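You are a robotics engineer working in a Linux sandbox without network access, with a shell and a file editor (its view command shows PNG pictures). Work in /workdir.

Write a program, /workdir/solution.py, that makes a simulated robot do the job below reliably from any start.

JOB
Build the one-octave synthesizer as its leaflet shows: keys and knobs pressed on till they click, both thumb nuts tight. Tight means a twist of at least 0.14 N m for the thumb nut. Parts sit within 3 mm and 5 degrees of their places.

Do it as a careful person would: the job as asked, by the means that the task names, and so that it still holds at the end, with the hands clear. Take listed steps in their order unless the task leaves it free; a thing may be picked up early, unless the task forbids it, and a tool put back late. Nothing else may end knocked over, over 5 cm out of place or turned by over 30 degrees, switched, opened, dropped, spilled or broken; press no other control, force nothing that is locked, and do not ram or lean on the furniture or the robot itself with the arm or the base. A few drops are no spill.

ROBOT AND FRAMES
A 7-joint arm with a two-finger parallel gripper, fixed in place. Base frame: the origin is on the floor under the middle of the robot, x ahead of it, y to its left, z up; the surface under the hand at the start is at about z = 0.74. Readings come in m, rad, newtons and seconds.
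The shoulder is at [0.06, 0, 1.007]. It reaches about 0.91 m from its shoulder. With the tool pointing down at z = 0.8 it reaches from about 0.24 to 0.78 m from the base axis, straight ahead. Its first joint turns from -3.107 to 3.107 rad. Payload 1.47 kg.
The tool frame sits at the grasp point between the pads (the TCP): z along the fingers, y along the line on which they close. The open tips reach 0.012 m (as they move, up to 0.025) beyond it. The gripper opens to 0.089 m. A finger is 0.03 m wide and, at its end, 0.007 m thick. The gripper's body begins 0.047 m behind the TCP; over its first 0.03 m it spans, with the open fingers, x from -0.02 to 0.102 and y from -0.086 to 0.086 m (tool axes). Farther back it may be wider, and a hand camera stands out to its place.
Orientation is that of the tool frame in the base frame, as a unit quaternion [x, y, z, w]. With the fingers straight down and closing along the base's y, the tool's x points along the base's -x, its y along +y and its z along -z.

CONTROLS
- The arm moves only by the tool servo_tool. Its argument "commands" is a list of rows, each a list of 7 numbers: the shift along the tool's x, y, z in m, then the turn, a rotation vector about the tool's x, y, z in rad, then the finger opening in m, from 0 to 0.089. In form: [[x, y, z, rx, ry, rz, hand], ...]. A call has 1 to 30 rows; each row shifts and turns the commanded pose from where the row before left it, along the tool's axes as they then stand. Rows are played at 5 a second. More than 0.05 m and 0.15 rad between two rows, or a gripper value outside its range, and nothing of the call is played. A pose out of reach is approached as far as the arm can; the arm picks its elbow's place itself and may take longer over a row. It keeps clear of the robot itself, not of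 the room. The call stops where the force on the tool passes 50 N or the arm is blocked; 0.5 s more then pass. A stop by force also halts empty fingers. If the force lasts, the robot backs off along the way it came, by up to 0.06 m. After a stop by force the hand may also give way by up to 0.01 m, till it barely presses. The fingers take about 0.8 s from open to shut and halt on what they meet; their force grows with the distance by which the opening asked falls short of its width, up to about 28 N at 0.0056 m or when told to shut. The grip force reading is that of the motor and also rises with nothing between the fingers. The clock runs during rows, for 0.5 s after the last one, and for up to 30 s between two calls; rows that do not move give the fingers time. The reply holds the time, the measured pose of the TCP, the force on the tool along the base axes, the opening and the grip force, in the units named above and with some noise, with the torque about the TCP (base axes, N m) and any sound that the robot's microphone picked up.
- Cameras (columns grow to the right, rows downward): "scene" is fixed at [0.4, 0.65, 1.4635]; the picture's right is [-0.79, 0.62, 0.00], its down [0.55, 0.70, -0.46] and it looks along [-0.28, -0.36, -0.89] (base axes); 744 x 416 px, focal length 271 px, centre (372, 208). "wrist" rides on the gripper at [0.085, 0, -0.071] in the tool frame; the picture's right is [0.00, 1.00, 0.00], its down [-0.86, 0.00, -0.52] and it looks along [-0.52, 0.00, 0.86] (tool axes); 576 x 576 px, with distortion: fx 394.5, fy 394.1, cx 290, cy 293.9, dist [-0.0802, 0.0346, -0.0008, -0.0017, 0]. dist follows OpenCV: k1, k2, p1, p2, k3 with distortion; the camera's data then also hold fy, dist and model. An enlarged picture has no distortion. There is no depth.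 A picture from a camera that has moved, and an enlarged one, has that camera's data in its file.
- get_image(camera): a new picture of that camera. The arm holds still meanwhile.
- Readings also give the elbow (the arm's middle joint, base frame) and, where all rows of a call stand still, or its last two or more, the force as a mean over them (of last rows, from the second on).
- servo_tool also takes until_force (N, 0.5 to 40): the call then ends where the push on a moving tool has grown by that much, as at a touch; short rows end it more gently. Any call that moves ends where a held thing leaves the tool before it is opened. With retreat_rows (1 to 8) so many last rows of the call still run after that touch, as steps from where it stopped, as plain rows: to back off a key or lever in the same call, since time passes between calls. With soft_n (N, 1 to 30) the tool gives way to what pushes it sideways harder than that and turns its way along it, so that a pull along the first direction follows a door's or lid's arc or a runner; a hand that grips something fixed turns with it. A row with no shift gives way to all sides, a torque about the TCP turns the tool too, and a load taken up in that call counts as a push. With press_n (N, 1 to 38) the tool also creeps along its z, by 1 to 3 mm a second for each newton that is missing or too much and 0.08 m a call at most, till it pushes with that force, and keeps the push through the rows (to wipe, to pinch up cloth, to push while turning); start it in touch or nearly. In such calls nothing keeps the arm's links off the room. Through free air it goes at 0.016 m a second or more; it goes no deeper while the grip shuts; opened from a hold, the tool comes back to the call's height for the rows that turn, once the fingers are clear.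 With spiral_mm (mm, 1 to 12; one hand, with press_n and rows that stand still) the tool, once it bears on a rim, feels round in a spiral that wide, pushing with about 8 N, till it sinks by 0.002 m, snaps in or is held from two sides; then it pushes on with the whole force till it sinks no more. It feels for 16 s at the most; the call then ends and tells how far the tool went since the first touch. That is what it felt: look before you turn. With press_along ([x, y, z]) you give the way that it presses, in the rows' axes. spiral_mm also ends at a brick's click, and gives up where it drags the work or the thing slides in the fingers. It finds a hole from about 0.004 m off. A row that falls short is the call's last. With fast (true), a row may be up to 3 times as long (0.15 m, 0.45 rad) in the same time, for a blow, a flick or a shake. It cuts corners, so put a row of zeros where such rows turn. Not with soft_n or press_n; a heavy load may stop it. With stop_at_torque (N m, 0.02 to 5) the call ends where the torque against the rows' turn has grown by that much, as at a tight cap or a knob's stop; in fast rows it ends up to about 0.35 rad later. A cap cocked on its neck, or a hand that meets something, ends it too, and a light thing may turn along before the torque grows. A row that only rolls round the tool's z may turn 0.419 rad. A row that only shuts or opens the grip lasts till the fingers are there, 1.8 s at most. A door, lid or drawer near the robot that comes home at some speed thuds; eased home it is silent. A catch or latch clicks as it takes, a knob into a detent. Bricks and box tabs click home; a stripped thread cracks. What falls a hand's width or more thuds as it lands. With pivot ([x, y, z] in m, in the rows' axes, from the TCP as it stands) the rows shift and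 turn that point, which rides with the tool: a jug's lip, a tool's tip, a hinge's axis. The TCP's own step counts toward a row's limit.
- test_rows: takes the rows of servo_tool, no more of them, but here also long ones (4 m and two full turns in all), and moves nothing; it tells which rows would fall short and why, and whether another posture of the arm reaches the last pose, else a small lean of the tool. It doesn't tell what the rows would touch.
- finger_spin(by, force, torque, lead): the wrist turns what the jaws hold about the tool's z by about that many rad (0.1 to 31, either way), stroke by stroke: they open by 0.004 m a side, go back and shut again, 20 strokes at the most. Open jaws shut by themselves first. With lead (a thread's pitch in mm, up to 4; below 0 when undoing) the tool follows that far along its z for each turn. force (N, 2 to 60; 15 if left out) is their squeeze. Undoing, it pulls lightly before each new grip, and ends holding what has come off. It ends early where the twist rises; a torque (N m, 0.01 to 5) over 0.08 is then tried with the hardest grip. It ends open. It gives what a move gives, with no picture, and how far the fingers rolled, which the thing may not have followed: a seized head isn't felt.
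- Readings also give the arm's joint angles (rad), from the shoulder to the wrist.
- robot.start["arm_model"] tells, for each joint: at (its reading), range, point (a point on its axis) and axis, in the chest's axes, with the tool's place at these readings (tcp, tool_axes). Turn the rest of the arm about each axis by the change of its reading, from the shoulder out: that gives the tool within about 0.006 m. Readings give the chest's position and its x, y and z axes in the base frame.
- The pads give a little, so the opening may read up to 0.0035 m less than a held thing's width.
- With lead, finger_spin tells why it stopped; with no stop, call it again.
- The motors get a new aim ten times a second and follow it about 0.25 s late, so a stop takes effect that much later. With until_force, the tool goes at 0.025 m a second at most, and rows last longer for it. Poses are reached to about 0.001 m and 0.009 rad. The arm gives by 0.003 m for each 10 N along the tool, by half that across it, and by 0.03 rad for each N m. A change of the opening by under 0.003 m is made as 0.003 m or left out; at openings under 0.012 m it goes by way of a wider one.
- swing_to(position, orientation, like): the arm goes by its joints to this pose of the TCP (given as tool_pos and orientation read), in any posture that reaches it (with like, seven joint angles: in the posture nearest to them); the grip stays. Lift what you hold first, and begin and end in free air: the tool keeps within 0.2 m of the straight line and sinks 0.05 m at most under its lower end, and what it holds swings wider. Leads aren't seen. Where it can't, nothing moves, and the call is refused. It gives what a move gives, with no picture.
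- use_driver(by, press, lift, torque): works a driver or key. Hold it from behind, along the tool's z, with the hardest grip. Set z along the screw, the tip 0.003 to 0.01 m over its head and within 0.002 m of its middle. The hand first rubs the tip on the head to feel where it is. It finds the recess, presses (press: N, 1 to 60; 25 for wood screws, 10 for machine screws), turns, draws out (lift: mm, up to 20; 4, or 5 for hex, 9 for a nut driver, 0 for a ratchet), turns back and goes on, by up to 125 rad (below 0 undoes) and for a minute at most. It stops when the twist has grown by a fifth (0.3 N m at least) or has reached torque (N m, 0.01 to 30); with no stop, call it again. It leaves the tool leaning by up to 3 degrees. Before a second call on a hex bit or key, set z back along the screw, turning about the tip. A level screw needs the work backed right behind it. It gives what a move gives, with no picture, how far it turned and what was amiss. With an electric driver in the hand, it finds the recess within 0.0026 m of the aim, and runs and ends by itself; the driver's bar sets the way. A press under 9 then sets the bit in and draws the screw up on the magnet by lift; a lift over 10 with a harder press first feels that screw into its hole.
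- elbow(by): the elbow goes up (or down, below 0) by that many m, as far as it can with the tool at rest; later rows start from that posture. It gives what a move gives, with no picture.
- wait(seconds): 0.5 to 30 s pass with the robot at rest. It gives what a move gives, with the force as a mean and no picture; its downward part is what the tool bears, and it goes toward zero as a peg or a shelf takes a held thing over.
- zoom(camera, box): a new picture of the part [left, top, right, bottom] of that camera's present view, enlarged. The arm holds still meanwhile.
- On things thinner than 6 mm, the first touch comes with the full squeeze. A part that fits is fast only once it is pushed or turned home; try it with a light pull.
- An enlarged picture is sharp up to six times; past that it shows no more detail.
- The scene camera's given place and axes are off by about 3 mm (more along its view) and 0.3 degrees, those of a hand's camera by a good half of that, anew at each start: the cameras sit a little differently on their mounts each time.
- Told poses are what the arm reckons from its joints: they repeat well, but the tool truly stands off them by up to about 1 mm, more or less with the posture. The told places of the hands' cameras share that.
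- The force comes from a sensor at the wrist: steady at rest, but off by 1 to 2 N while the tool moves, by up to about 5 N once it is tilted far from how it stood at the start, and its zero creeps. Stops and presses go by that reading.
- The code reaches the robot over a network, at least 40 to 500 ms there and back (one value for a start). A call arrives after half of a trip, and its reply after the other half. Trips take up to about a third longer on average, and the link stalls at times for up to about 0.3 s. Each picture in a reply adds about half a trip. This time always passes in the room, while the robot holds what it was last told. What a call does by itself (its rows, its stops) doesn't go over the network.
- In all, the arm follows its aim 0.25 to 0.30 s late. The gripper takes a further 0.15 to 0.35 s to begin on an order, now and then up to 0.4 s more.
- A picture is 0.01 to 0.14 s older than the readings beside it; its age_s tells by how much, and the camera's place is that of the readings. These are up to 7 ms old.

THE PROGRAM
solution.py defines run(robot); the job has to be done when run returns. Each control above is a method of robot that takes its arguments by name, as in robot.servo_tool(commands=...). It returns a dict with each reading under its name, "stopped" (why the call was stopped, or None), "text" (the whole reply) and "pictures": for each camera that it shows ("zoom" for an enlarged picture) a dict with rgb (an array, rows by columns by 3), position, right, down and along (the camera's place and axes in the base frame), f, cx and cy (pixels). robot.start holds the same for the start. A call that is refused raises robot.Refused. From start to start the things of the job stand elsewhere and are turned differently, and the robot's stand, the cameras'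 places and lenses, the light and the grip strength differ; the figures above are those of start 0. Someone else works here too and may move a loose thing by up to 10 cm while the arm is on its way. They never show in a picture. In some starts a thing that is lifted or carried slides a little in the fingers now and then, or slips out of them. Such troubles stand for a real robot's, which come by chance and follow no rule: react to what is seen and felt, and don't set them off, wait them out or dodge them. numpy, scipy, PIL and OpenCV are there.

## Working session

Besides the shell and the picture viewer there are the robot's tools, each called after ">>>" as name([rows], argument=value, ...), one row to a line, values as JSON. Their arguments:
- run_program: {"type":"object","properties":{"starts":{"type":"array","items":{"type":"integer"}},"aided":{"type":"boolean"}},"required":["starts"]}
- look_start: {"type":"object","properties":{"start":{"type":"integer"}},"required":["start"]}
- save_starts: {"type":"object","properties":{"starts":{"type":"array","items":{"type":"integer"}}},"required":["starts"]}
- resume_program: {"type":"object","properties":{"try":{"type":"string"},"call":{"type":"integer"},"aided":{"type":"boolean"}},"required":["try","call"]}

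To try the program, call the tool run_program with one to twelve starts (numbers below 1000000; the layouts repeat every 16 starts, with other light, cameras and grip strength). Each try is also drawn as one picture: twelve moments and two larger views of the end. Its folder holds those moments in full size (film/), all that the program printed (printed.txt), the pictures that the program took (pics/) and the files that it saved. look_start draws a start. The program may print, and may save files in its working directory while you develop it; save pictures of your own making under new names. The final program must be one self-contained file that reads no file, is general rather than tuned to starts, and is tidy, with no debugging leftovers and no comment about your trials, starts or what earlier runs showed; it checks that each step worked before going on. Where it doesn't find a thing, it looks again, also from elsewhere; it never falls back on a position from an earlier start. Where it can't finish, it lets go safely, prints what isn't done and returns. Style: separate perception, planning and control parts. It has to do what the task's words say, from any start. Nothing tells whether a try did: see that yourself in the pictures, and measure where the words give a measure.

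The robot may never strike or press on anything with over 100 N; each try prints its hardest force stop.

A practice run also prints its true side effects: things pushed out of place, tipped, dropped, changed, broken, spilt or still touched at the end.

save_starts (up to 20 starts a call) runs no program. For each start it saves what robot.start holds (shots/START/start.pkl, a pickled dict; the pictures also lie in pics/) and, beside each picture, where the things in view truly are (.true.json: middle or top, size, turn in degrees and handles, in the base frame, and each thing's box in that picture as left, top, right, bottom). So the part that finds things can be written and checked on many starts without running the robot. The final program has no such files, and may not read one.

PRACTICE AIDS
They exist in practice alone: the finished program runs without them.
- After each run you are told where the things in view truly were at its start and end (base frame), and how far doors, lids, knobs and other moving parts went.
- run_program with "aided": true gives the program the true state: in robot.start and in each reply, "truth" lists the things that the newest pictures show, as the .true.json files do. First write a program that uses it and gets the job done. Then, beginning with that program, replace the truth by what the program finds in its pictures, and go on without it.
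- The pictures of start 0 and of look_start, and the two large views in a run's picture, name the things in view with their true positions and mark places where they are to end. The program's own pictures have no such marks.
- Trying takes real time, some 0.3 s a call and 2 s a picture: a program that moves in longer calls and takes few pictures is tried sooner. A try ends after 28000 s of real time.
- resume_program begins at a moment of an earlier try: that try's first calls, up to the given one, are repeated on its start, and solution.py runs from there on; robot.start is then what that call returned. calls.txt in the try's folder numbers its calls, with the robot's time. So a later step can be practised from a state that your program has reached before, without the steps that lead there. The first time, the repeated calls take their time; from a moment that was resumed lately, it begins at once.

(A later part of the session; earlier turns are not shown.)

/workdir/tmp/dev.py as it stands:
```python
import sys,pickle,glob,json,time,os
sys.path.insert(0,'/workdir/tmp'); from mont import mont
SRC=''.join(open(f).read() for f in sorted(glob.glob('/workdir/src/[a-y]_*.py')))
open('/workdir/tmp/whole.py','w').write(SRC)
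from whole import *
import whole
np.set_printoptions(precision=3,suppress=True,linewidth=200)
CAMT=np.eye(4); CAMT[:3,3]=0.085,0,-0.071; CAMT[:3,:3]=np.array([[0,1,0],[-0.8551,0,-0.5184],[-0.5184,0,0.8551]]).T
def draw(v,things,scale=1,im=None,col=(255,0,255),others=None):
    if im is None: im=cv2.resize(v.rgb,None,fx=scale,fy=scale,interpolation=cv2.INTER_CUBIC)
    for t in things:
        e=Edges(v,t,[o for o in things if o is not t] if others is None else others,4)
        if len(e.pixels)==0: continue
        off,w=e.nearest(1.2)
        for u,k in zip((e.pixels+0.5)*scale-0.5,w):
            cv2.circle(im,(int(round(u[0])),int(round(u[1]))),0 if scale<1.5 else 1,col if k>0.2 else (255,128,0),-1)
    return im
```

```bash
cd /workdir && cat src/d_find.py
```

```text
class Table:
    """A map of the table top within the arm's reach, made from pictures from above."""

    CELL = 0.005
    SIZE = 440

    def __init__(self, views):
        points = self.points(np.indices((self.SIZE, self.SIZE)).transpose(2, 1, 0))
        seen, bare = np.zeros((2, self.SIZE, self.SIZE), int)
        for view in views:
            pixels = np.float32(view.project(points))
            light = np.log(view.smooth.mean(2) + 10)
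            even = cv2.morphologyEx(light, cv2.MORPH_GRADIENT, np.ones((5, 5))) < 0.2
            telling = view.clear & (view.bare | (view.smooth.min(2) < 240))
            seen += cv2.remap(np.uint8(telling), pixels, None, cv2.INTER_NEAREST)
            bare += cv2.remap(np.uint8(view.clear & view.bare & even), pixels, None, cv2.INTER_NEAREST)
        self.outline = self._outline(np.float32((2 * bare > seen) - 0.2 * (2 * bare < seen)))
        self.top = cv2.fillConvexPoly(np.zeros(seen.shape, np.uint8), self.outline, 1) > 0
        self.bare = self.top & grow(bare > 0, 1)
        self.covered = self.top & (seen > 0) & ~self.bare
        self.room = ndimage.distance_transform_edt(self.top) * self.CELL

    def _outline(self, evidence):
        """The corners of the rectangle of the table's size that takes in most of what looks like table."""
        length, width = (np.array(TABLE_SIZE) + 0.01) / self.CELL / 2
        radius, found = int(np.hypot(length, width)) + 1, []
        for angle in np.arange(0, 180) * DEG:
            corners = np.int32(np.round(rectangle(-length, length, -width, width) @ turn(z=angle)[:2, :2]))
            inside = cv2.fillConvexPoly(np.zeros((2 * radius + 1,) * 2, np.float32), corners + radius, 1)
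            _, score, _, cell = cv2.minMaxLoc(cv2.filter2D(evidence, -1, inside, borderType=cv2.BORDER_CONSTANT))
            found.append((score, np.int32(corners + cell)))
        return max(found, key=lambda item: item[0])[1]

    def points(self, cells):
        flat = (np.asarray(cells) - self.SIZE / 2) * self.CELL
        return np.concatenate([flat, np.full_like(flat[..., :1], TABLE_Z)], -1)

    def cells(self, points):
        return np.clip(np.int32(np.round(np.asarray(points)[..., :2] / self.CELL + self.SIZE / 2)), 0, self.SIZE - 1)

    def margin(self, points):
        """How far the points are inside the table's edge."""
        return self.room[tuple(self.cells(points).T[::-1])]

    def mask(self, view):
        """The pixels of a view that look at the table."""
        corners = self.points(self.outline)
        rim = np.linspace(corners, np.roll(corners, -1, 0), 20, axis=1).reshape(-1, 3)
        return cv2.fillPoly(np.zeros(view.rgb.shape[:2], np.uint8), [np.int32(view.project(rim))], 1) > 0

    def find_leaflet(self, case):
        """The leaflet stands where its footprint is covered and has bare table before it and beside it."""
        covered = cv2.fillConvexPoly(np.uint8(self.covered), cv2.convexHull(self.cells(case.corners)), 0)
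        x, y = np.meshgrid(*[np.arange(-55, 56) * self.CELL] * 2)
        best, best_score = None, 0.015 / self.CELL ** 2
        for yaw in heading(case.pose[:3, 0]) + np.arange(-60, 60, 1.5) * DEG:
            across, behind = np.abs(x * np.cos(yaw) + y * np.sin(yaw)), y * np.cos(yaw) - x * np.sin(yaw)
            footprint = (across < 0.203) & (behind > 0) & (behind < 0.1)
            border = (across < 0.223) & (behind > -0.02) & (behind < 0.1) & ~footprint
            score = (cv2.filter2D(np.float32(covered), -1, np.float32(footprint) - border)
                     - 2 * cv2.filter2D(np.float32(self.bare), -1, np.float32(footprint) - 0.25 * border))
            _, top, _, cell = cv2.minMaxLoc(score)
            if top > best_score:
                best, best_score = Thing("leaflet", LEAFLET, shift(*self.points(cell)) @ turn(z=yaw)), top
        return best


# Colours as View.tint measures them.
TINTS = {"grey": (-0.27, 0.08), "thumb nut": (0.05, 0.7), "red knob": (-1.0, 1.0), "yellow knob": (0.45, 1.25),
         "green knob": (0.8, -0.12), "blue knob": (-0.35, -0.75)}


def largest_region(mask):
    labels, count = ndimage.label(mask)
    return labels == 1 + np.bincount(labels.ravel(), minlength=2)[1:].argmax() if count else mask


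def match_silhouette(view, evidence, pixel, span, thing):
    """Slides the thing's silhouette over the half-size evidence round a pixel; gives the best gain and pose."""
    anchor = view.project(thing.centre)
    outlines = [(view.project(transform(thing.pose, solid.corners)) - anchor) / 2 for solid in thing.shape.solids[:5]]
    radius = int(np.abs(np.vstack(outlines)).max()) + 1
    template = np.zeros((2 * radius + 1,) * 2, np.uint8)
    for outline in outlines:
        cv2.fillConvexPoly(template, cv2.convexHull(np.int32((outline + radius) * 16)), 1, shift=4)
    window = cv2.getRectSubPix(evidence, (2 * (radius + span) + 1,) * 2, tuple(map(float, pixel // 2 + 1)))
    _, gain, _, place = cv2.minMaxLoc(cv2.matchTemplate(window, np.float32(template), cv2.TM_CCORR))
    centre = view.locate(2 * (pixel // 2 + place - span) + 0.5, thing.centre[2])[0]
    return 4 * gain, thing.moved(centre - thing.centre)


def hole_darkness(view, thing):
    """How dark a spot there is on the part's upper face, where its underside has a hole; 0 if that isn't in view."""
    y, half_length = (0, 6.5) if thing.kind in ROUND else (-41, 10)
    patch = view.patch(thing.pose @ shift(0, y * MM, thing.shape.high[2] * (thing.pose[2, 2] > 0)), 6.5, half_length)
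    if patch is None:
        return 0.0
    patch = np.log(cv2.GaussianBlur(patch, (0, 0), 4) + 10)
    return float(cv2.morphologyEx(patch, cv2.MORPH_BLACKHAT, np.ones((35, 35)))[14:-14, 16:-16].max())


def label_darkness(view, key, y):
    """How much print there is on a white key's top, about `y` from its middle; 0 if that isn't in view."""
    patch = view.patch(key.pose @ shift(0, y * MM, key.shape.high[2]), 8, 4.5)
    if patch is None:
        return 0.0
    patch = cv2.GaussianBlur(patch, (0, 0), 2)
    return float(np.percentile(cv2.morphologyEx(patch, cv2.MORPH_BLACKHAT, np.ones((21, 21))), 95))


def right_side_up(view, thing):
    """Tells whether a white key or a knob shows its hole just when its pose has it upside down."""
    if thing.kind not in (*WHITE_ORDER, *KNOB_X) or abs(thing.pose[2, 2]) < 0.8:
        return True
    return (hole_darkness(view, thing) > 0.2) == (thing.pose[2, 2] < 0)


def colour_fits(view, thing):
    """Tells whether the picture has the thing's colour where the thing should be."""
    inside = shrink(view.silhouette([thing]), 1) & view.clear
    around = grow(inside, 20) & ~grow(inside, 6) & view.bare
    around = around if around.sum() > 50 else view.bare
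    if inside.sum() < 10 or not around.any():
        return False
    tint = np.median(view.tint[inside], axis=0)
    brightness = np.log(np.percentile(view.smooth[inside].max(1), 70) / np.median(view.smooth[around].max(1)))
    nearest = min(TINTS, key=lambda name: np.linalg.norm(tint - TINTS[name]))
    if nearest in ("thumb nut", "yellow knob") and thing.upright:
        if hole_darkness(view, thing) > 0.2 or tint[1] < 0.6:
            nearest = "thumb nut"
        elif brightness > 0.3:
            nearest = "yellow knob"
    if thing.kind in ROUND:
        return nearest == thing.kind
    return nearest == "grey" and {"black key": brightness < 0.45, "case": True}.get(thing.kind, brightness > -0.05)


def is_gone(view, thing):
    """Tells whether the view shows bare table where the thing should be."""
    inside = shrink(view.silhouette([thing]), 2) & view.clear
    return (inside.sum() > 20 and view.bare[inside].mean() > 0.6
            and fit_on_table(view, thing, 0.003, 0.03).support < 0.6)


def identify(view, thing, others):
    """Fits a part in a close view. It may turn out to be a white key of another kind, or to lie in another way."""
    def tried(guess):
        result = fit_on_table(view, guess, 0.01, 8 * DEG, others)
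        return result if right_side_up(view, result.thing) else Fit(guess, 0.0)

    if not thing.grounded:
        return fit(view, thing, shift(*thing.centre), [0.004, 0.004, 0.003, 0.06, 0.06, 0.06], others)
    expected = tried(thing)
    if expected.support > 0.9:
        return expected
    kinds = sorted(set(WHITE_ORDER)) if thing.kind in WHITE_ORDER else [thing.kind]
    along = heading(thing.pose[:3, 1]) - np.pi / 2
    rivals = [tried(lying(model, *thing.centre[:2], along + yaw * DEG)) for kind in kinds for model in rests(kind, True)
              for yaw in ([0] if turns_unseen(model) else range(0, 360, 20 if kind in ROUND else 180))]
    rival = max(rivals, key=lambda result: result.support + 0.05 * (result.thing.kind == thing.kind))
    return rival if rival.support > max(expected.support + 0.08, 0.7) else expected


class Relief:
    """The heights of the things on the table."""

    CELL = 0.0015
    SIZE = 1400

    def __init__(self, things):
        self.heights = np.full((self.SIZE, self.SIZE), TABLE_Z, np.float32)
        solids = [transform(thing.pose, solid.corners) for thing in things for solid in thing.shape.solids]
        for corners in sorted(solids, key=lambda corners: corners[:, 2].max()):
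            cv2.fillConvexPoly(self.heights, cv2.convexHull(self.cells(corners)), float(corners[:, 2].max()))
        self.heights = cv2.erode(self.heights, np.ones((2, 2)))

    def cells(self, points):
        return np.clip(np.int32(points[..., :2] / self.CELL + self.SIZE / 2 + 0.5), 0, self.SIZE - 1)

    def height(self, points):
        cells = self.cells(points)
        return self.heights[cells[..., 1], cells[..., 0]]

    def seen_from(self, view):
        """The height of what each pixel of a view shows."""
        low, high = (np.float32(view.locate(view.pixels, TABLE_Z + z)) for z in (0, 0.07))
        shown = low[:, 2]
        for share in np.linspace(0, 1, 29, dtype=np.float32):
            points = low + share * (high - low)
            shown = np.where(self.height(points) >= points[:, 2], points[:, 2], shown)
        return shown.reshape(view.size[::-1])


class Scan:
    """A view from above, sorted into the pixels that show something new and those that show nothing."""

    def __init__(self, view, table, known):
        self.view = view
        self.usable = view.clear & shrink(table.mask(view), 2) & ~grow(view.silhouette(known + view.load), 2)
        self.new, self.empty = self.usable & ~view.bare, 1.0 * (self.usable & shrink(view.bare, 1))
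        self.smallest = 0.4 * np.pi * (0.0094 * view.focal[0] / (view.eye[2] - TABLE_Z)) ** 2

    def guesses(self, blob, models):
        """The models, in the poses in which their silhouettes cover most of a blob; the best first."""
        view, pixels = self.view, np.argwhere(blob)[:, ::-1]
        pixel = np.int32(pixels.mean(0))
        span = int(np.abs(pixels - pixel).max() / 2) + 2
        x, y, _ = view.locate(pixel, TABLE_Z + 0.01)[0]
        evidence = np.float32((grow(blob, 2) & self.new) - self.empty)
        half = np.pad(cv2.resize(evidence, None, fx=0.5, fy=0.5, interpolation=cv2.INTER_AREA), 1)
        found = []
        for model in models:
            if view.silhouette([lying(model, x, y)]).sum() < 3 * len(pixels):
                yaws = [0] if turns_unseen(model) else np.arange(0, 360, 7.5) * DEG
                tried = [match_silhouette(view, half, pixel, span, lying(model, x, y, yaw)) for yaw in yaws]
                gains = np.array([gain for gain, _ in tried])
                found += [tried[i] for i in np.nonzero(gains >= ndimage.maximum_filter1d(gains, 7, mode="wrap"))[0]]
        found.sort(key=lambda item: -item[0])
        return [thing for gain, thing in found[:12] if gain > 0.7 * found[0][0]]

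    def cover(self, thing):
        """By how many pixels the thing explains what is new, and the share that these are of its silhouette."""
        inside = self.view.silhouette([thing])
        pixels = self.new[inside].sum() - self.empty[inside].sum()
        return pixels, pixels / max(1, self.usable[inside].sum())

    def things(self, models):
        """The things like these models that lie on the table."""
        view, found = self.view, []
        while (blob := largest_region(grow(shrink(self.new, 1), 1))).sum() > self.smallest:
            fits = [fit_on_table(view, guess, 0.006, 6 * DEG) for guess in self.guesses(blob, models)
                    if colour_fits(view, guess)]
            best = max((result for result in fits if self.cover(result.thing)[1] > 0.45), default=None,
                       key=lambda result: self.cover(result.thing)[0] * (1 + result.support))
            inside = view.silhouette([best.thing]) if best else blob
            if best and best.support > 0.45 and view.shows(best.thing.corners).all():
                if (shown := self.usable[inside].mean()) > 0.75:
                    found.append(Fit(best.thing, best.support * shown))
            self.new &= ~(grow(inside, 3) if (inside & blob).any() else blob)
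        return found


class Clues:
    """What a view tells about a part that has fallen: the pixels that speak for it or against it, and new edges."""

    DIRECTIONS = 12

    def __init__(self, scan, kind, relief, case, portrait):
        view, new, same = scan.view, scan.new, False
        if portrait:
            change, over = view.change(portrait, TABLE_Z + 0.03), grow(view.silhouette([case]), 2)
            new, same = new | (over & (change > 0.12)), over & (change < 0.05)
        alike = self._alike(view, kind)
        self.view, self.relief = view, relief
        self.new = new & alike & view.clear
        self.evidence = cv2.GaussianBlur(np.float32(np.where(alike, new - 0.1 * same, -0.7) * view.clear), (0, 0), 1.5)

    @staticmethod
    def _alike(view, kind):
        """The pixels whose colour a part of this kind could have."""
        if kind in ROUND:
            return ~view.bare & (np.linalg.norm(view.tint - TINTS[kind], axis=2) < 0.55)
        light = view.smooth.max(2)
        brightness = np.log((light + 1) / np.median(light[view.bare] if view.bare.any() else light))
        grey = ~view.bare & (np.linalg.norm(view.tint - TINTS["grey"], axis=2) < 0.4)
        return grey & (brightness < 0.45 if kind == "black key" else brightness > -0.3)

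    @cached_property
    def floor(self):
        return self.relief.seen_from(self.view) - 0.001

    @cached_property
    def edges(self):
        """For each direction, how near each pixel is to an edge that runs that way; edges by what is new count most."""
        dx, dy = (cv2.Sobel(self.view.smooth, -1, *order, scale=1 / 8) for order in ((1, 0), (0, 1)))
        xx, yy, xy = (dx * dx).sum(2), (dy * dy).sum(2), (dx * dy).sum(2)
        contrast, normal = np.sqrt(xx + yy), 0.5 * np.arctan2(2 * xy, xx - yy)
        peaks = cv2.Canny(*(np.int16(20 * contrast * f(normal)) for f in (np.cos, np.sin)), 30, 50, L2gradient=True) > 0
        strength = peaks * self.view.clear * np.where(grow(self.new, 4), 1, 0.3) * contrast ** 2 / (contrast ** 2 + 3 ** 2)
        maps = [np.float32(strength * (np.abs(np.cos(normal - angle)) < 0.25))
                for angle in np.arange(self.DIRECTIONS) * np.pi / self.DIRECTIONS]
        return np.array([cv2.GaussianBlur(cv2.dilate(layer, np.ones((3, 3))), (0, 0), 1.5) for layer in maps])

    def spots(self):
        """The patches of what is new, each as its area, the view and its pixels."""
        solid = grow(shrink(self.new, 1), 1)
        labels, _ = ndimage.label(grow(solid, 8))
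        areas = np.bincount(labels[solid]) * ((self.view.eye[2] - TABLE_Z) / self.view.focal[0]) ** 2
        return [(area, self.view, np.argwhere(solid & (labels == label))[:, ::-1])
                for label, area in enumerate(areas) if area > 0.008 ** 2]

    def amount(self, place):
        """How much is new round a place."""
        return cv2.getRectSubPix(np.float32(self.new), (81, 81), tuple(self.view.project(place))).sum()

    def _look_up(self, points):
        pixels = self.view.project(points)
        x, y = np.moveaxis(np.clip(np.int32(pixels + 0.5), 0, self.view.size - 1), -1, 0)
        seen = (np.abs(pixels - self.view.size / 2) < self.view.size / 2).all(-1) & (points[..., 2] > self.floor[y, x])
        return pixels, x, y, seen

    def cover(self, points):
        """How much speaks for a part that fills these points, -1 to 1."""
        _, x, y, seen = self._look_up(points)
        return (self.evidence[y, x] * seen).mean(-1)

    def outline(self, points, tangents, facing):
        """The share of the edges facing the camera that are there in the picture."""
        pixels, x, y, seen = self._look_up(points)
        along = self.view.project(points + MM * tangents) - pixels
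        directions = np.int32(np.arctan2(along[..., 1], along[..., 0]) / np.pi * self.DIRECTIONS + 12.5) % self.DIRECTIONS
        return (self.edges[directions, y, x] * seen * facing).sum(-1) / np.maximum(facing.sum(-1), 1)


class Search:
    """Seeks the pose of a part that may lie any way up and on other things, by breeding the poses that suit the clues."""

    def __init__(self, kind, clues, relief):
        self.kind, self.shape, self.clues, self.relief = kind, SHAPES[kind], clues, relief
        self.random = np.random.default_rng(0)
        self.bulk = self.random.permutation(self.shape.bulk - self.shape.centre)[:70]
        self.some = self.random.permutation(len(self.shape.points))[:130]

    def score(self, turns, centres, by_edges=True):
        def placed(vectors):
            return vectors @ turns.transpose(0, 2, 1)

        shape, some = self.shape, self.some
        bulk = placed(self.bulk) + centres[:, None]
        depth = self.relief.height(bulk) - bulk[..., 2]
        score = np.mean([clues.cover(bulk) for clues in self.clues], axis=0)
        score -= 2 * np.clip(depth / 0.004, 0, 1).mean(1) + np.clip((-depth.max(1) - 0.005) / 0.03, 0, 1)
        if by_edges:
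            own = shape.points[some] - shape.centre
            points, tangents = placed(own) + centres[:, None], placed(shape.tangents[some])
            for clues in self.clues:
                eyes = ((clues.view.eye - centres)[:, None] @ turns)[:, 0]
                a, b = (eyes @ faces[some].T > (own * faces[some]).sum(1) for faces in (shape.face_a, shape.face_b))
                score += 2 * clues.outline(points, tangents, (a != b) | (a & ~shape.rounded[some])) / len(self.clues)
        return score

    def seeds(self, view, pixels, count):
        """Poses near those of rest, in which the part shows at one of the pixels."""
        random = self.random
        angles = np.c_[random.uniform(0, 360, count), random.normal(0, 12, count),
                       90 * random.integers(4, size=count) + random.normal(0, 12, count)]
        turns = Rotation.from_euler("ZXY", angles, degrees=True).as_matrix()
        picked = random.choice(pixels, count)
        low, high = view.locate(picked, TABLE_Z), view.locate(picked, TABLE_Z + 0.075)
        points = low + random.uniform(0.05, 1, (count, 1)) * (high - low)
        return turns, points - (turns @ random.choice(self.bulk, count)[..., None])[..., 0]

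    def vary(self, turns, centres, size):
        """Poses near the given ones; some are rolled over or turned end for end."""
        random, count = self.random, len(turns)
        size = size * np.exp(random.normal(0, 0.7, (count, 1)))
        jumps = np.c_[np.zeros(count), 0.5 * random.integers(4, size=count), random.integers(2, size=count)] * np.pi
        jumps = Rotation.from_euler("xyz", jumps * (random.random((count, 1)) < 0.2))
        extent = np.ptp(self.bulk, axis=0)
        arms = np.sqrt((extent ** 2).sum() - extent ** 2) / 2
        steps = Rotation.from_rotvec(random.normal(0, size, (count, 3)) / arms) * jumps
        slides = random.normal(0, size, (count, 3)) * (extent / extent.min()) ** 0.5
        return turns @ steps.as_matrix(), centres + (turns @ slides[..., None])[..., 0]

    def best_of_each_sort(self, turns, centres, scores, count):
        """The best poses, with only a few of those that are much alike."""
        order = np.argsort(-scores)
        sorts = np.round(np.c_[centres / 0.012, turns[:, :, 1:].reshape(-1, 6) * 1.5])[order]
        kept = order[np.sort(np.unique(sorts, axis=0, return_index=True)[1])[:count]]
        return turns[kept], centres[kept], scores[kept]

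    def run(self, view, pixels, others):
        """The likeliest poses of the part that shows at these pixels of a view."""
        turns, centres = self.seeds(view, pixels, 15000)
        turns, centres, _ = self.best_of_each_sort(turns, centres, self.score(turns, centres, False), 800)
        scores = self.score(turns, centres)
        for size, count in zip(np.geomspace(0.003, 0.0005, 24), np.int32(np.geomspace(250, 8, 24))):
            turns, centres, scores = self.best_of_each_sort(turns, centres, scores, count)
            parents = np.arange(700) % len(turns)
            young = self.vary(turns[parents], centres[parents], size)
            turns, centres, scores = map(np.concatenate, zip((turns, centres, scores), (*young, self.score(*young))))
        found = []
        for rotation, centre, _ in zip(*self.best_of_each_sort(turns, centres, scores, 6)):
            pose = shift(*centre - rotation @ self.shape.centre)
            pose[:3, :3] = rotation
            thing = Thing(self.kind, self.shape, pose)
            found.append(self.polish(thing, [0.003, 0.003, 0.003, 0.1, 0.1, 0.1], others))
            flat = self.polish(settled(thing), [0.004, 0.004, 0, 0, 0, 0.1], others)
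            found.append(Fit(flat.thing, flat.support + 0.05))  # most parts end up flat on the table
        return found

    def polish(self, thing, reach, others):
        result = refine([clues.view for clues in self.clues], thing, shift(*thing.centre), np.array(reach), others)
        score = self.score(result.thing.pose[None, :3, :3], result.thing.centre[None])[0]
        return Fit(result.thing, float(score + result.support) / 3)


def calibrate(views, case):
    """Finds how the camera sits on its mount, and the case's pose, from pictures of the case from several sides."""
    def placed(values):
        return case.at(case.pose @ shift(*values[6:8]) @ turn(z=values[8]))

    def misfit(values, matches):
        errors = [values / [0.003, 0.003, 0.003, 0.004, 0.004, 0.004, 1, 1, 1] * 0.1]
        for view, edges, targets, scale in matches:
            view.pose = view.told @ nudge(values[:6])
            pixels = view.project(transform(placed(values).pose, edges.own))
            errors.append(scale * ((pixels - targets) * edges.across).sum(1))
        return np.concatenate(errors)

    values = np.zeros(9)
    for doubt in (1.0, 0.5, 0.15):
        for view in views:
            view.pose = view.told @ nudge(values[:6])
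        reach = doubt * np.array([0.012, 0.012, 0.008, 0, 0, 0.03])
        fits = [fit(view, placed(values), shift(*case.centre), reach) for view in views]
        matches = []
        for view, result in zip(views, fits):
            if result.support > max(0.5, 0.8 * max(other.support for other in fits)):
                edges = Edges(view, result.thing, (), 6)
                offset, weight = edges.nearest(1.2)
                scale = np.sqrt(weight / weight.sum()) * np.linalg.norm(view.eye - case.centre) / view.focal[0] / MM
                matches.append((view, edges, edges.pixels + offset[:, None] * edges.across, scale))
        values = least_squares(misfit, values, x_scale=MM, args=(matches,)).x
    return (nudge(values[:6]), placed(values)) if len(matches) >= 3 else None


class World:
    """What is known to be on the table."""

    def __init__(self, table, case):
        self.table, self.case = table, case
        self.leaflet = table.find_leaflet(case)
        self.loose = []
        self.lost = None  # the kind of a part that has fallen or has been moved, until it turns up
        self.portraits = []  # the case from above, as it looked after the last step

    @property
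    def fixtures(self):
        return [self.case, self.leaflet] if self.leaflet else [self.case]

    def obstacles(self, without=None):
        return self.fixtures + [thing for thing in self.loose if thing is not without]

    def missing(self, needed):
        """How many parts of each kind haven't been found, of those that `needed` counts."""
        return needed - Counter(thing.kind for thing in self.loose)

    def surplus(self, needed):
        """The parts of those kinds of which there seem to be too many."""
        extra = Counter(thing.kind for thing in self.loose) - needed
        return [thing for thing in self.loose if thing.kind in extra]

    def forget(self, things):
        self.loose = [thing for thing in self.loose if thing not in things]

    def update(self, views, needed):
        """Takes in what views from above show; `needed` counts the parts of each kind that are still loose."""
        self._follow_case(views)
        self.forget([thing for thing in self.loose if any(is_gone(view, thing) for view in views)])
        if self.lost in self.missing(needed):
            self.forget([thing for thing in self.surplus(needed) if any(view.shows(thing.centre) for view in views)])
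            for result in self._sightings(views, set(self.missing(needed)) - {self.lost}, self.loose):
                if result.support > 0.7 and result.thing.kind in self.missing(needed):
                    self._add(result.thing)
            self._find_lost(views)
        odd = [thing for thing in self.loose if not (thing.upright and thing.grounded)]
        earlier, self.loose = [thing for thing in self.loose if thing not in odd], odd
        for thing in [result.thing for result in self._sightings(views, needed, odd)] + earlier:
            self._add(thing)
        if self.lost not in self.missing(needed):
            self.lost = None

    def _sightings(self, views, kinds, known):
        """The parts of these kinds that the views show lying as they were laid out; the clearest first."""
        models = [model for kind in sorted(kinds) for model in rests(kind)]
        scans = [Scan(view, self.table, self.fixtures + known) for view in views if models]
        return sorted((result for scan in scans for result in scan.things(models)), key=lambda result: -result.support)

    def _add(self, thing):
        """Adds a thing unless its place is taken."""
        if all(other.distance((thing.points + thing.centre) / 2) > 0 for other in self.loose if other.grounded):
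            self.loose.append(thing)

    def _follow_case(self, views):
        """Finds the case again if the views don't show it where it was."""
        showing = [view for view in views if view.shows(self.case.corners).all()]
        if showing and all(fit_on_table(view, self.case, 0.005, 0.03).support < 0.5 for view in showing):
            found = [result for view in views
                     for result in Scan(view, self.table, self.fixtures[1:]).things([self.case.at(np.eye(4))])]
            self.case = max(found + [Fit(self.case, 0.55)], key=lambda result: result.support).thing

    def _find_lost(self, views):
        """Searches the three largest spots that nothing known accounts for."""
        relief, clues = Relief([self.case] + self.loose), []
        for view in views:
            portrait = next((other for other in self.portraits if np.linalg.norm(view.eye - other.eye) < 0.01), None)
            clues.append(Clues(Scan(view, self.table, self.obstacles()), self.lost, relief, self.case, portrait))
        searched, found = [], []
        for _, view, pixels in sorted((spot for one in clues for spot in one.spots()), key=lambda spot: -spot[0]):
            place = view.locate(pixels.mean(0), TABLE_Z + 0.02)[0]
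            showing = sorted((one for one in clues if one.view.shows(place)), key=lambda one: -one.amount(place))
            if showing and len(searched) < 3 and all(np.linalg.norm(place - other) > 0.04 for other in searched):
                searched.append(place)
                for result in Search(self.lost, showing[:4], relief).run(view, pixels, self.obstacles()):
                    explained = view.silhouette([result.thing])[tuple(pixels.T[::-1])].mean()
                    found.append(Fit(result.thing, result.support * min(1.0, 0.5 + explained)))
        best = max(found, key=lambda result: result.support, default=None)
        if best and best.support > 0.35:
            self.loose.append(best.thing)
        return found
```

```bash
cd /workdir && grep -n -B9 -A6 'no free way' runs/023_start48/out.txt runs/023_start51/out.txt | sed 's/runs.023_start//; s/ \+/ /g' | cut -c1-170; grep -n -B42 -A22 "doesn't go on" runs/023_start50/out.txt | sed 's/ \+/ /g; s/stopped in row.*//' | cut -c1-150
```

```text
48/out.txt-315- put_down #985
48/out.txt-316- pick #991 <EB key [579.3 280.1 751.4] up[-1. -0. -0.] y29.9> <w18.0 o34 c1.00 k0>
48/out.txt-317- fit #995 inspect EB key s0.98 mm[ 2.1 -3.9 0. ] deg[-0. 0. -0.2]
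48/out.txt-318- fit #1002 see_gripped EB key s0.90 mm[ 0.7 -0.3 0. ] deg[ 0. 0. -0.]
48/out.txt-319- put_down #1003
48/out.txt-320- pick #1009 <EB key [579.3 280.1 797.4] up[-0. 1. 0.] y0.0> <w22.5 o39 c1.00 k0>
48/out.txt-321- fit #1015 inspect EB key s0.84 mm[-0.8 0.6 -0. ] deg[ 0. 0. -1.6]
48/out.txt-322- fit #1020 see_gripped EB key s0.91 mm[-0.7 0.2 0. ] deg[ 0. 0. -0.]
48/out.txt-323- put_down #1021
48/out.txt:324:white key 7 (B): there is no free way
48/out.txt-325- recover #1021 
48/out.txt-326- put_down #1021
48/out.txt-327- pick #1027 <EB key [579.3 280.1 749.2] up[0. 0. 1.] y-110.0> <w22.5 o39 c0.00 k0>
48/out.txt-328- fit #1031 inspect EB key s0.99 mm[-1. -1.3 0. ] deg[ 0. 0. -0.3]
48/out.txt-329- fit #1036 see_gripped EB key s0.96 mm[-0.1 -0.3 0. ] deg[ 0. 0. -0.1]
48/out.txt-330- lower_into_place #1037 white key 7 (B)
--
51/out.txt-243- put_down #730
51/out.txt-244- pick #736 <CF key [241.8 561.4 751.4] up[-1. 0. 0.] y70.0> <w18.0 o34 c1.00 k0>
51/out.txt-245- fit #740 inspect CF key s0.94 mm[ 0.3 1.2 -1.4] deg[-4.6 1.7 -0.2]
51/out.txt-246- fit #745 see_gripped CF key s0.76 mm[ 0.1 -0.1 -0. ] deg[-0. -0. -0.]
51/out.txt-247- put_down #746
51/out.txt-248- pick #752 <CF key [241.8 561.4 797.4] up[0. 1. 0.] y0.0> <w22.5 o39 c1.00 k0>
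51/out.txt-249- fit #758 inspect CF key s0.91 mm[-0.6 -0.6 0. ] deg[-0. -0. -0.4]
51/out.txt-250- fit #763 see_gripped CF key s1.00 mm[0.2 0.4 0. ] deg[-0. -0. -0.2]
51/out.txt-251- put_down #764
51/out.txt:252:white key 4 (F): there is no free way
51/out.txt-253- recover #764 
51/out.txt-254- put_down #764
51/out.txt-255- pick #770 <CF key [241.8 561.4 749.2] up[0. 0. 1.] y-150.0> <w22.5 o39 c0.00 k0>
51/out.txt-256- fit #774 inspect CF key s1.00 mm[ 0.2 -0.3 0. ] deg[0. 0. 0.1]
51/out.txt-257- fit #779 see_gripped CF key s0.96 mm[-0. -0.3 0. ] deg[0. 0. 0.1]
51/out.txt-258- lower_into_place #780 white key 4 (F)
499- at #1479 off[-0. -0.3] z58.7..58.7
500- fit #1482 see_held blue knob s1.00 mm[-0.1 -0.1 -2.6] deg[-0. 1.7 0. ]
501- at #1482 off[ 7.8 -2.2] z56.7..57.5
502- at #1482 off[ 7.8 -2.2] z56.7..57.5
503- fit #1486 see_held blue knob s0.88 mm[-0.2 0. 0.2] deg[ 0. 0.4 -0. ]
504- fit #1486 see_case case s0.80 mm[ 0.1 -0. -0.2] deg[ 0. 0. -0.]
505- #1488 servo_tool t2556.2 z84.8 F[-0.3, 0.1, 0.4] w0.0188 
506- at #1489 off[-0. 1.1] z59.2..59.2
507- fit #1492 see_held blue knob s1.00 mm[ 0.1 -0. -1.3] deg[-0. -0.1 0. ]
508- at #1492 off[7. 0.9] z57.3..57.6
509- at #1492 off[7. 0.9] z57.3..57.6
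510- fit #1496 see_held blue knob s0.88 mm[-0.2 0. 0.2] deg[ 0. 1.2 -0. ]
511- fit #1496 see_case case s0.78 mm[-0.1 0. 0.2] deg[ 0. 0. -0.]
512- #1498 servo_tool t2584.8 z83.7 F[0.1, 0.0, 0.7] w0.0188 
513- at #1499 off[-0. 0.1] z59.2..59.3
514- #1500 servo_tool t2595.6 z81.8 F[0.1, 0.5, 1.3] w0.0188 
515- fit #1503 see_held blue knob s1.00 mm[-0. -0. -1.1] deg[-0. 0.4 0. ]
516- at #1503 off[ 6.5 -2.5] z58.3..58.6
517- at #1503 off[ 6.5 -2.5] z58.3..58.6
518- fit #1507 see_held blue knob s0.88 mm[-0.3 0. 0.2] deg[ 0. -0.8 -0. ]
519- fit #1507 see_case case s0.77 mm[ 0. -0.1 0. ] deg[ 0. 0. -0.]
520- #1509 servo_tool t2606.3 z82.5 F[-0.3, 0.2, 0.4] w0.0188 
521- at #1510 off[0.1 1.6] z59.1..59.2
522- #1511 servo_tool t2617.1 z81.0 F[-0.1, -0.2, 1.2] w0.0188 
523- fit #1514 see_held blue knob s1.00 mm[-0.1 -0. -0.7] deg[-0. -1. -0.]
524- at #1514 off[ 6.1 -0.5] z58.1..58.4
525- at #1514 off[ 6.1 -0.5] z58.1..58.4
526- fit #1518 see_held blue knob s0.94 mm[-0.1 0.1 0.2] deg[ 0. 0.5 -0. ]
527- fit #1518 see_case case s0.77 mm[ 0.1 -0.1 -0.1] deg[ 0. 0. -0.]
528- #1520 servo_tool t2628.0 z82.3 F[-0.2, 0.5, 1.0] w0.0188 
529- at #1521 off[0.7 0.2] z59.6..59.6
530- fit #1524 see_held blue knob s1.00 mm[-0.2 0. -0.9] deg[ 0. 0.6 -0. ]
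531- at #1524 off[5.6 1. ] z57.8..58.2
532- at #1524 off[5.6 1. ] z57.8..58.2
533- fit #1528 see_held blue knob s0.94 mm[-0.4 0. 0.3] deg[ 0. -0.7 -0. ]
534- fit #1528 see_case case s0.78 mm[-0. -0. -0.] deg[ 0. 0. -0.1]
535- #1530 servo_tool t2656.6 z81.2 F[-0.1, 0.2, 0.3] w0.0188 
536- at #1531 off[-0.9 0.8] z59.4..59.7
537- #1532 servo_tool t2667.8 z80.1 F[0.1, 0.8, 0.1] w0.0188 
538- fit #1535 see_held blue knob s1.00 mm[-0.2 -0. -0.3] deg[-0. -1.1 0. ]
539- at #1535 off[ 6. -0.7] z58.3..58.8
540- at #1535 off[ 6. -0.7] z58.3..58.8
541:blue knob: the blue knob doesn't go on
542- recover #1536 
543- put_down #1536
544- pick #1542 <blue knob [590.9 375.2 749.1] up[0. 0. 1.] y30.0> <w19.2 o35 c0.00 k0>
545- fit #1546 inspect blue knob s0.82 mm[-1.6 -0.1 0.7] deg[29.4 92.5 65.4]
546- pick #1546 <blue knob [589.3 375.1 749.8] up[-1. -0. 0.] y114.8> <w19.2 o35 c2.00 k0>
547- fit #1549 inspect blue knob s0.82 mm[-0. 0. 0.] deg[ 0. -0. 0.8]
548- fit #1554 see_gripped blue knob s1.00 mm[-0.2 0.3 0. ] deg[-0. 0. -0.]
549- put_down #1555
550- pick #1561 <blue knob [650.7 271.4 749.8] up[-1. -0. 0.] y30.0> <w19.2 o35 c1.00 k0>
551- fit #1565 inspect blue knob s0.93 mm[ 0.2 -0. 0. ] deg[-0. 0. -0.]
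552- fit #1570 see_gripped blue knob s0.71 mm[-0.9 0.7 0. ] deg[0. 0. 0.]
553- put_down #1571
554- pick #1577 <blue knob [650.7 271.4 749.1] up[0. 0. 1.] y150.0> <w19.2 o35 c0.00 k0>
555- fit #1583 inspect blue knob s1.00 mm[-0.1 0.6 0. ] deg[-155.9 90. -0. ]
556- pick #1583 <blue knob [650.6 272. 749.1] up[-0. -0. -1.] y150.0> <w19.2 o35 c1.30 k0>
557- fit #1588 inspect blue knob s0.57 mm[0.3 0.4 0. ] deg[0. 0. 0.]
558- fit #1593 see_gripped blue knob s1.00 mm[-0.8 -0.7 0. ] deg[0. 0. 0.]
559- put_down #1594
560- pick #1600 <blue knob [639.4 221. 749.8] up[ 1. -0. 0.] y10.0> <w19.2 o35 c1.00 k0>
561- fit #1606 inspect blue knob s1.00 mm[-0.1 -1.7 0. ] deg[ 0. 0. -0.4]
562- fit #1611 see_gripped blue knob s1.00 mm[-0.3 0.3 0. ] deg[ 0. 0. -0.]
563- put_down #1612
```

```bash
cd /workdir && cat src/c_view.py
```

```text
# ======================================================================================================
# Perception
# ======================================================================================================

class View:
    """A picture with its camera. `mount` corrects the camera's told place, in the camera's own axes."""

    def __init__(self, picture, mount):
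        self.rgb = picture["rgb"]
        self.hand, self.load = None, []  # the hand and what it holds, where they stood for the picture
        self.size = np.array(self.rgb.shape[1::-1])
        axes = np.array([picture["right"], picture["down"], picture["along"]]).T
        self.told = shift(*picture["position"])
        self.told[:3, :3] = Rotation.from_matrix(axes).as_matrix()
        self.pose = self.told @ mount
        self.focal = np.array([picture["f"], picture.get("fy", picture["f"])])
        self.middle = np.array([picture["cx"], picture["cy"]])
        self.distortion = np.array(picture.get("dist", np.zeros(5)), float)

    @property
    def eye(self):
        return self.pose[:3, 3]

    @property
    def pixels(self):
        return np.indices(self.size[::-1])[::-1].reshape(2, -1).T

    def project(self, points):
        local = (np.asarray(points) - self.eye) @ self.pose[:3, :3]
        depth = np.maximum(local[..., 2], 0.005)
        x, y = local[..., 0] / depth, local[..., 1] / depth
        k1, k2, p1, p2, _ = self.distortion
        square = np.minimum(x * x + y * y, 2.0)
        gain = 1 + k1 * square + k2 * square ** 2
        return np.stack([x * gain + 2 * p1 * x * y + p2 * (square + 2 * x * x),
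                         y * gain + 2 * p2 * x * y + p1 * (square + 2 * y * y)], -1) * self.focal + self.middle

    def shows(self, points, border=2):
        pixels = self.project(points)
        return ((pixels > border) & (pixels < self.size - 1 - border)).all(-1)

    def locate(self, pixels, z):
        """The points at height z that these pixels show."""
        matrix = np.array([[self.focal[0], 0, self.middle[0]], [0, self.focal[1], self.middle[1]], [0, 0, 1]])
        flat = cv2.undistortPoints(np.array(pixels, float).reshape(-1, 1, 2), matrix, self.distortion)[:, 0]
        rays = np.c_[flat, np.ones(len(flat))] @ self.pose[:3, :3].T
        return self.eye + rays * (z - self.eye[2]) / np.minimum(rays[:, 2:], -1e-3)

    def silhouette(self, things):
        mask = np.zeros(self.rgb.shape[:2], np.uint8)
        for thing in things:
            for solid in thing.shape.solids:
                corners = transform(thing.pose, solid.corners)
                if ((corners - self.eye) @ self.pose[:3, 2] > 0.01).all():
                    cv2.fillConvexPoly(mask, cv2.convexHull(np.int32(self.project(corners) * 16)), 1, shift=4)
        return mask > 0

    @cached_property
    def smooth(self):
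        return cv2.GaussianBlur(self.rgb.astype(np.float32), (0, 0), 0.8)

    @cached_property
    def tint(self):
        """How much greener and how much warmer than the table each pixel is, whatever the light on it."""
        red, green, blue = cv2.GaussianBlur(np.log(np.float32(self.rgb) + 4), (0, 0), 1.0).transpose(2, 0, 1)
        tint = np.dstack([2 * green - red - blue, red - blue])
        pixels = np.indices(self.size // 8).reshape(2, -1).T * 8
        samples = tint[tuple(pixels.T[::-1])]
        near = np.linalg.norm(self.locate(pixels, TABLE_Z)[:, :2], axis=1) < 0.8
        greenish = near & (np.abs(samples - (0.35, -0.15)) < (0.2, 0.3)).all(1)
        return tint - (np.median(samples[greenish], axis=0) if greenish.mean() > 0.03 else (0.32, -0.14))

    @cached_property
    def bare(self):
        """The pixels that have the colour of the table; in glare its green runs over, and it looks paler."""
        pale = (self.smooth[..., 1] > 251) & (self.tint[..., 0] < 0)
        return np.hypot(self.tint[..., 0] / np.where(pale, 0.22, 0.13), self.tint[..., 1] / 0.33) < 1

    @cached_property
    def clear(self):
        """The pixels that the hand leaves free."""
        return ~grow(self.silhouette([self.hand] if self.hand else []), 5)

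    def patch(self, pose, half_width, half_length):
        """The grey picture, at 4 pixels to the mm, of a rectangle round a pose; None if it isn't all in view."""
        across, along = np.meshgrid(*[np.arange(-half, half + 0.1, 0.25) for half in (half_width, half_length)])
        points = transform(pose, np.stack([across, along, np.zeros_like(along)], -1) * MM)
        pixels = np.float32(self.project(points))
        if self.shows(points).all() and cv2.remap(np.uint8(self.clear), pixels, None, cv2.INTER_NEAREST).all():
            return cv2.remap(self.smooth, pixels, None, cv2.INTER_LINEAR).mean(2)
        return None

    def change(self, earlier, z):
        """How much each pixel differs from an earlier picture from about the same place, whatever the exposure."""
        sources = np.float32(earlier.project(self.locate(self.pixels, z))).reshape(*self.size[::-1], 2)
        before = np.log(cv2.remap(earlier.smooth, sources, None, cv2.INTER_LINEAR, borderMode=cv2.BORDER_REPLICATE) + 10)
        now = np.log(self.smooth + 10)
        now -= np.median((now - before)[self.clear], axis=0)
        return np.maximum(now - cv2.dilate(before, np.ones((5, 5))), cv2.erode(before, np.ones((5, 5))) - now).max(2)


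def grow(mask, pixels):
    kernel = cv2.getStructuringElement(cv2.MORPH_ELLIPSE, (2 * pixels + 1, 2 * pixels + 1))
    return cv2.dilate(np.uint8(mask), kernel) > 0


def shrink(mask, pixels):
    return ~grow(~mask, pixels)


class Edges:
    """The edges of a thing that a view should show, each with the picture's contrast across it."""

    def __init__(self, view, thing, others, span):
        shape = thing.shape
        sight = unit(transform(inverse(thing.pose), view.eye) - shape.points)
        facing_a, facing_b = (sight * shape.face_a).sum(1), (sight * shape.face_b).sum(1)
        outline = facing_a * facing_b < 0
        index = np.nonzero(outline | ((facing_a > 0) & ~shape.rounded))[0]
        points = transform(thing.pose, shape.points[index])
        pixels = view.project(points)
        seen = view.shows(points, 4)
        seen[seen] = view.clear[tuple(np.int32(pixels[seen]).T[::-1])]
        for blocker in (thing, *others):
            seen[seen] = ~blocker.hides(points[seen], view.eye)
        index = index[seen]
        self.own, self.points, self.pixels = shape.points[index], points[seen], pixels[seen]
        self.outline = outline[index] | ((shape.face_a * shape.face_b).sum(1)[index] > 0.999)
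        along = unit(view.project(transform(thing.pose, self.own + 0.1 * MM * shape.tangents[index])) - self.pixels)
        self.across = along[:, ::-1] * (-1, 1)
        self.rate = np.stack([((view.project(self.points + 0.1 * MM * axis) - self.pixels) * self.across).sum(1)
                              for axis in np.eye(3)], 1) / (0.1 * MM)
        self.offsets = np.arange(-span, span + 0.25, 0.5)
        self.contrast = self._contrast(view, along) if len(index) else np.zeros((0, len(self.offsets)))

    def _contrast(self, view, along):
        steps = np.r_[self.offsets[0] - 0.5, self.offsets, self.offsets[-1] + 0.5]
        line = self.pixels[:, None] + steps[:, None] * self.across[:, None]
        colours = np.mean([cv2.remap(view.smooth, np.float32(line + side * along[:, None]), None, cv2.INTER_LINEAR,
                                     borderMode=cv2.BORDER_REPLICATE) for side in (-1.5, 0, 1.5)], axis=0)
        return np.linalg.norm(colours[:, 2:] - colours[:, :-2], axis=2)

    def sensitivity(self, frame):
        """By how many pixels each edge moves for a shift along, or a turn about, each axis of the frame."""
        axes = frame[:3, :3]
        return np.c_[self.rate @ axes, np.cross(self.points - frame[:3, 3], self.rate) @ axes]

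    def ridges(self):
        """The strength, 0 to 1, of the contrast wherever it peaks."""
        peaks = self.contrast >= ndimage.maximum_filter1d(self.contrast, 5, axis=1)
        peaks[:, [0, -1]] = False
        return peaks * self.contrast ** 2 / (self.contrast ** 2 + 5.0 ** 2)

    def nearest(self, tolerance):
        """The offset and the strength of the best contrast peak near each edge."""
        ridges = self.ridges()
        merit = ridges * np.sqrt(self.contrast) * np.exp(-0.5 * (self.offsets / tolerance) ** 2)
        rows, best = np.arange(len(merit)), np.clip(merit.argmax(1), 1, len(self.offsets) - 2)
        left, top, right = (self.contrast[rows, best + i] for i in (-1, 0, 1))
        between = np.clip(0.5 * (left - right) / np.minimum(left - 2 * top + right, -1e-6), -1, 1)
        offset = self.offsets[best] + 0.5 * between
        return offset, ridges[rows, best] / (1 + (offset / tolerance) ** 2) ** 2


@dataclass
class Fit:
    thing: Thing
    support: float  # the share of its edges that the picture confirms


def best_twist(view, thing, frame, reach, others):
    """Searches the whole reach for the twist that puts most edges on contrast."""
    leverage = Edges(view, thing, others, 1).sensitivity(frame)
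    if len(leverage) < 6:
        return np.zeros(6)
    extent = np.percentile(np.abs(leverage), 90, axis=0) * reach
    edges = Edges(view, thing, others, int(min(np.linalg.norm(extent) + 4, 120)))
    step = 1.5
    while np.prod(2 * (counts := np.int32(extent / step + 0.5)) + 1.0) > 25000:
        step *= 1.1
    grid = np.stack(np.meshgrid(*[np.arange(-n, n + 1) / max(n, 1) for n in counts]), -1).reshape(-1, 6)
    blur = max(1.2, 0.6 * step)
    some = slice(None, None, 1 + len(leverage) // 200)
    merit = np.minimum(1, 5 * blur * ndimage.gaussian_filter1d(edges.ridges()[some], 2 * blur, axis=1))
    merit *= np.where(edges.outline[some], 1, 0.5)[:, None]
    columns = np.float32(grid * reach) @ np.float32(2 * leverage[some].T) + len(edges.offsets) / 2
    columns = np.clip(np.int32(columns), 0, len(edges.offsets) - 1)
    score = merit[np.arange(len(merit)), columns].mean(1) - 0.02 * (grid ** 2).sum(1)
    return grid[score.argmax()] * reach


def refine(views, thing, frame, reach, others=(), twist=np.zeros(6)):
    """Draws the thing on to the nearest edges in all the views, starting from a twist along and about the frame's axes."""
    def moved():
        return thing.at(trued(frame @ nudge(twist) @ inverse(frame) @ thing.pose))

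    for tolerance in (3.0, 2.0, 1.2, 1.2):
        found = [edges for view in views if (edges := Edges(view, moved(), others, 6)).outline.sum() >= 6]
        if not found:
            return Fit(thing, 0.0)
        offset, weight = np.hstack([edges.nearest(tolerance) for edges in found])
        rates = np.vstack([edges.sensitivity(shift(*frame[:3, :3] @ twist[:3]) @ frame) for edges in found]) * reach
        trust = weight * min(1, 100 * len(found) / len(weight))
        share = np.divide(twist, reach, out=np.zeros(6), where=reach > 0)
        twist = twist + reach * np.linalg.solve(rates.T @ (rates * trust[:, None]) + 4 * np.eye(6),
                                                rates.T @ (trust * offset) - 4 * share)
    return Fit(moved(), float(np.mean(weight > 0.2)))


def fit(view, thing, frame, reach, others=()):
    """Moves the thing on to its edges in the picture, by about `reach` at most along and about the frame's axes."""
    reach = np.asarray(reach, float)
    return refine([view], thing, frame, reach, others, best_twist(view, thing, frame, reach, others))


def turns_unseen(thing):
    """Tells whether the thing looks the same however it is turned on the table."""
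    return thing.kind in ROUND and abs(thing.pose[2, 2]) > 0.9


def fit_on_table(view, thing, distance, angle, others=()):
    angle = 0 if turns_unseen(thing) else angle
    return fit(view, thing, shift(*thing.centre), [distance, distance, 0, 0, 0, angle], others)
```

```bash
cd /workdir && sed -n 468,498p runs/023_start50/out.txt | sed 's/ \+/ /g; s/stopped in row.*//' | cut -c1-170
```

```text
 fit #1391 see_case case s0.87 mm[-0.1 -0. 0.3] deg[0. 0. 0.1]
 fit #1394 see_held green knob s0.80 mm[ 0. 0. -0.5] deg[0. 0.7 0. ]
 fit #1394 see_case case s0.82 mm[ 0.4 -0.1 -0. ] deg[0. 0. 0.]
 fit #1398 see_held green knob s1.00 mm[-0.1 -0.1 -0.4] deg[ 0. -0.4 -0. ]
 at #1398 off[-0.2 -0.2] z49.9..50.0
 press_home #1400 green knob 
 #1403 servo_tool t2420.7 z90.8 F[-0.1, 0.4, 0.4] w0.0 
 #1405 servo_tool t2425.7 z89.8 F[-0.8, -0.4, 1.5] w0.0 
 pick #1414 <blue knob [593.4 -75.8 749.1] up[0. 0. 1.] y90.0> <w19.2 o35 c0.00 k0>
 fit #1418 inspect blue knob s1.00 mm[ 1.7 -2.7 0. ] deg[0. 0. 0.]
 fit #1423 see_gripped blue knob s1.00 mm[0.1 0.5 0. ] deg[0. 0. 0.]
 lower_into_place #1424 blue knob
 #1427 swing_to t2455.1 z103.6 F[-1.1, 4.2, 0.2] w0.0 the held thing left the tool; the commanded p 
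blue knob: the blue knob slipped out of the fingers
 recover #1428 
 take_stock #1428 
 fit #1441 _follow_case case s0.88 mm[-0.5 0.2 0. ] deg[ 0. 0. -0.1]
 search [0.9, 0.88, 0.87, 0.85] <blue knob [513.4 187.9 753.4] up[0.05 0.68 0.73] y-16.5>
 stock 4 views; missing {} extra {} lost blue knob -> None odd ['<blue knob [513.4 187.9 753.4] up[0.05 0.68 0.73] y-16.5>'] cpu 4
 pick #1441 <blue knob [513.4 187.9 753.4] up[0.05 0.68 0.73] y-16.5> <w20.3 o36 c2.42 k0>
 fit #1445 inspect blue knob s0.69 mm[ 2.1 -1.2 -0.7] deg[1.7 0.7 1.3]
 put_down #1451
 pick #1457 <blue knob [558.5 180.3 749.1] up[-0. 0. 1.] y30.0> <w19.2 o35 c0.00 k0>
 fit #1461 inspect blue knob s0.67 mm[-9.9 5.7 0. ] deg[-0. -0. -0.]
 fit #1466 see_gripped blue knob s0.93 mm[-0.9 -0.1 0. ] deg[ 0. -0. -0.]
 lower_into_place #1467 blue knob
 fit #1473 see_held blue knob s0.94 mm[-0.5 -0.1 -1.2] deg[ 0. 3.8 -0. ]
 fit #1473 see_case case s0.84 mm[-0.1 -0.2 -0.1] deg[ 0. 0. -0.1]
 fit #1476 see_held blue knob s0.94 mm[-0.1 -0.1 -0.4] deg[-0. 3.2 0. ]
 fit #1476 see_case case s0.83 mm[-0.1 0.2 0.1] deg[0. 0. 0.1]
 #1478 servo_tool t2527.8 z87.2 F[0.0, 0.1, 0.6] w0.0188 
```

```bash
cd /workdir && python3 tmp/d.py 300 55 023_start50:1445:inspect 023_start50:1461:inspect 023_start50:1466:see_gripped 023_start50:1476:see_held 023_start50:1546:inspect 023_start50:1565:inspect 023_start50:1583:inspect 023_start50:1588:inspect 023_start50:1418:inspect 023_start50:1606:inspect
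```

```text
(no output)
```

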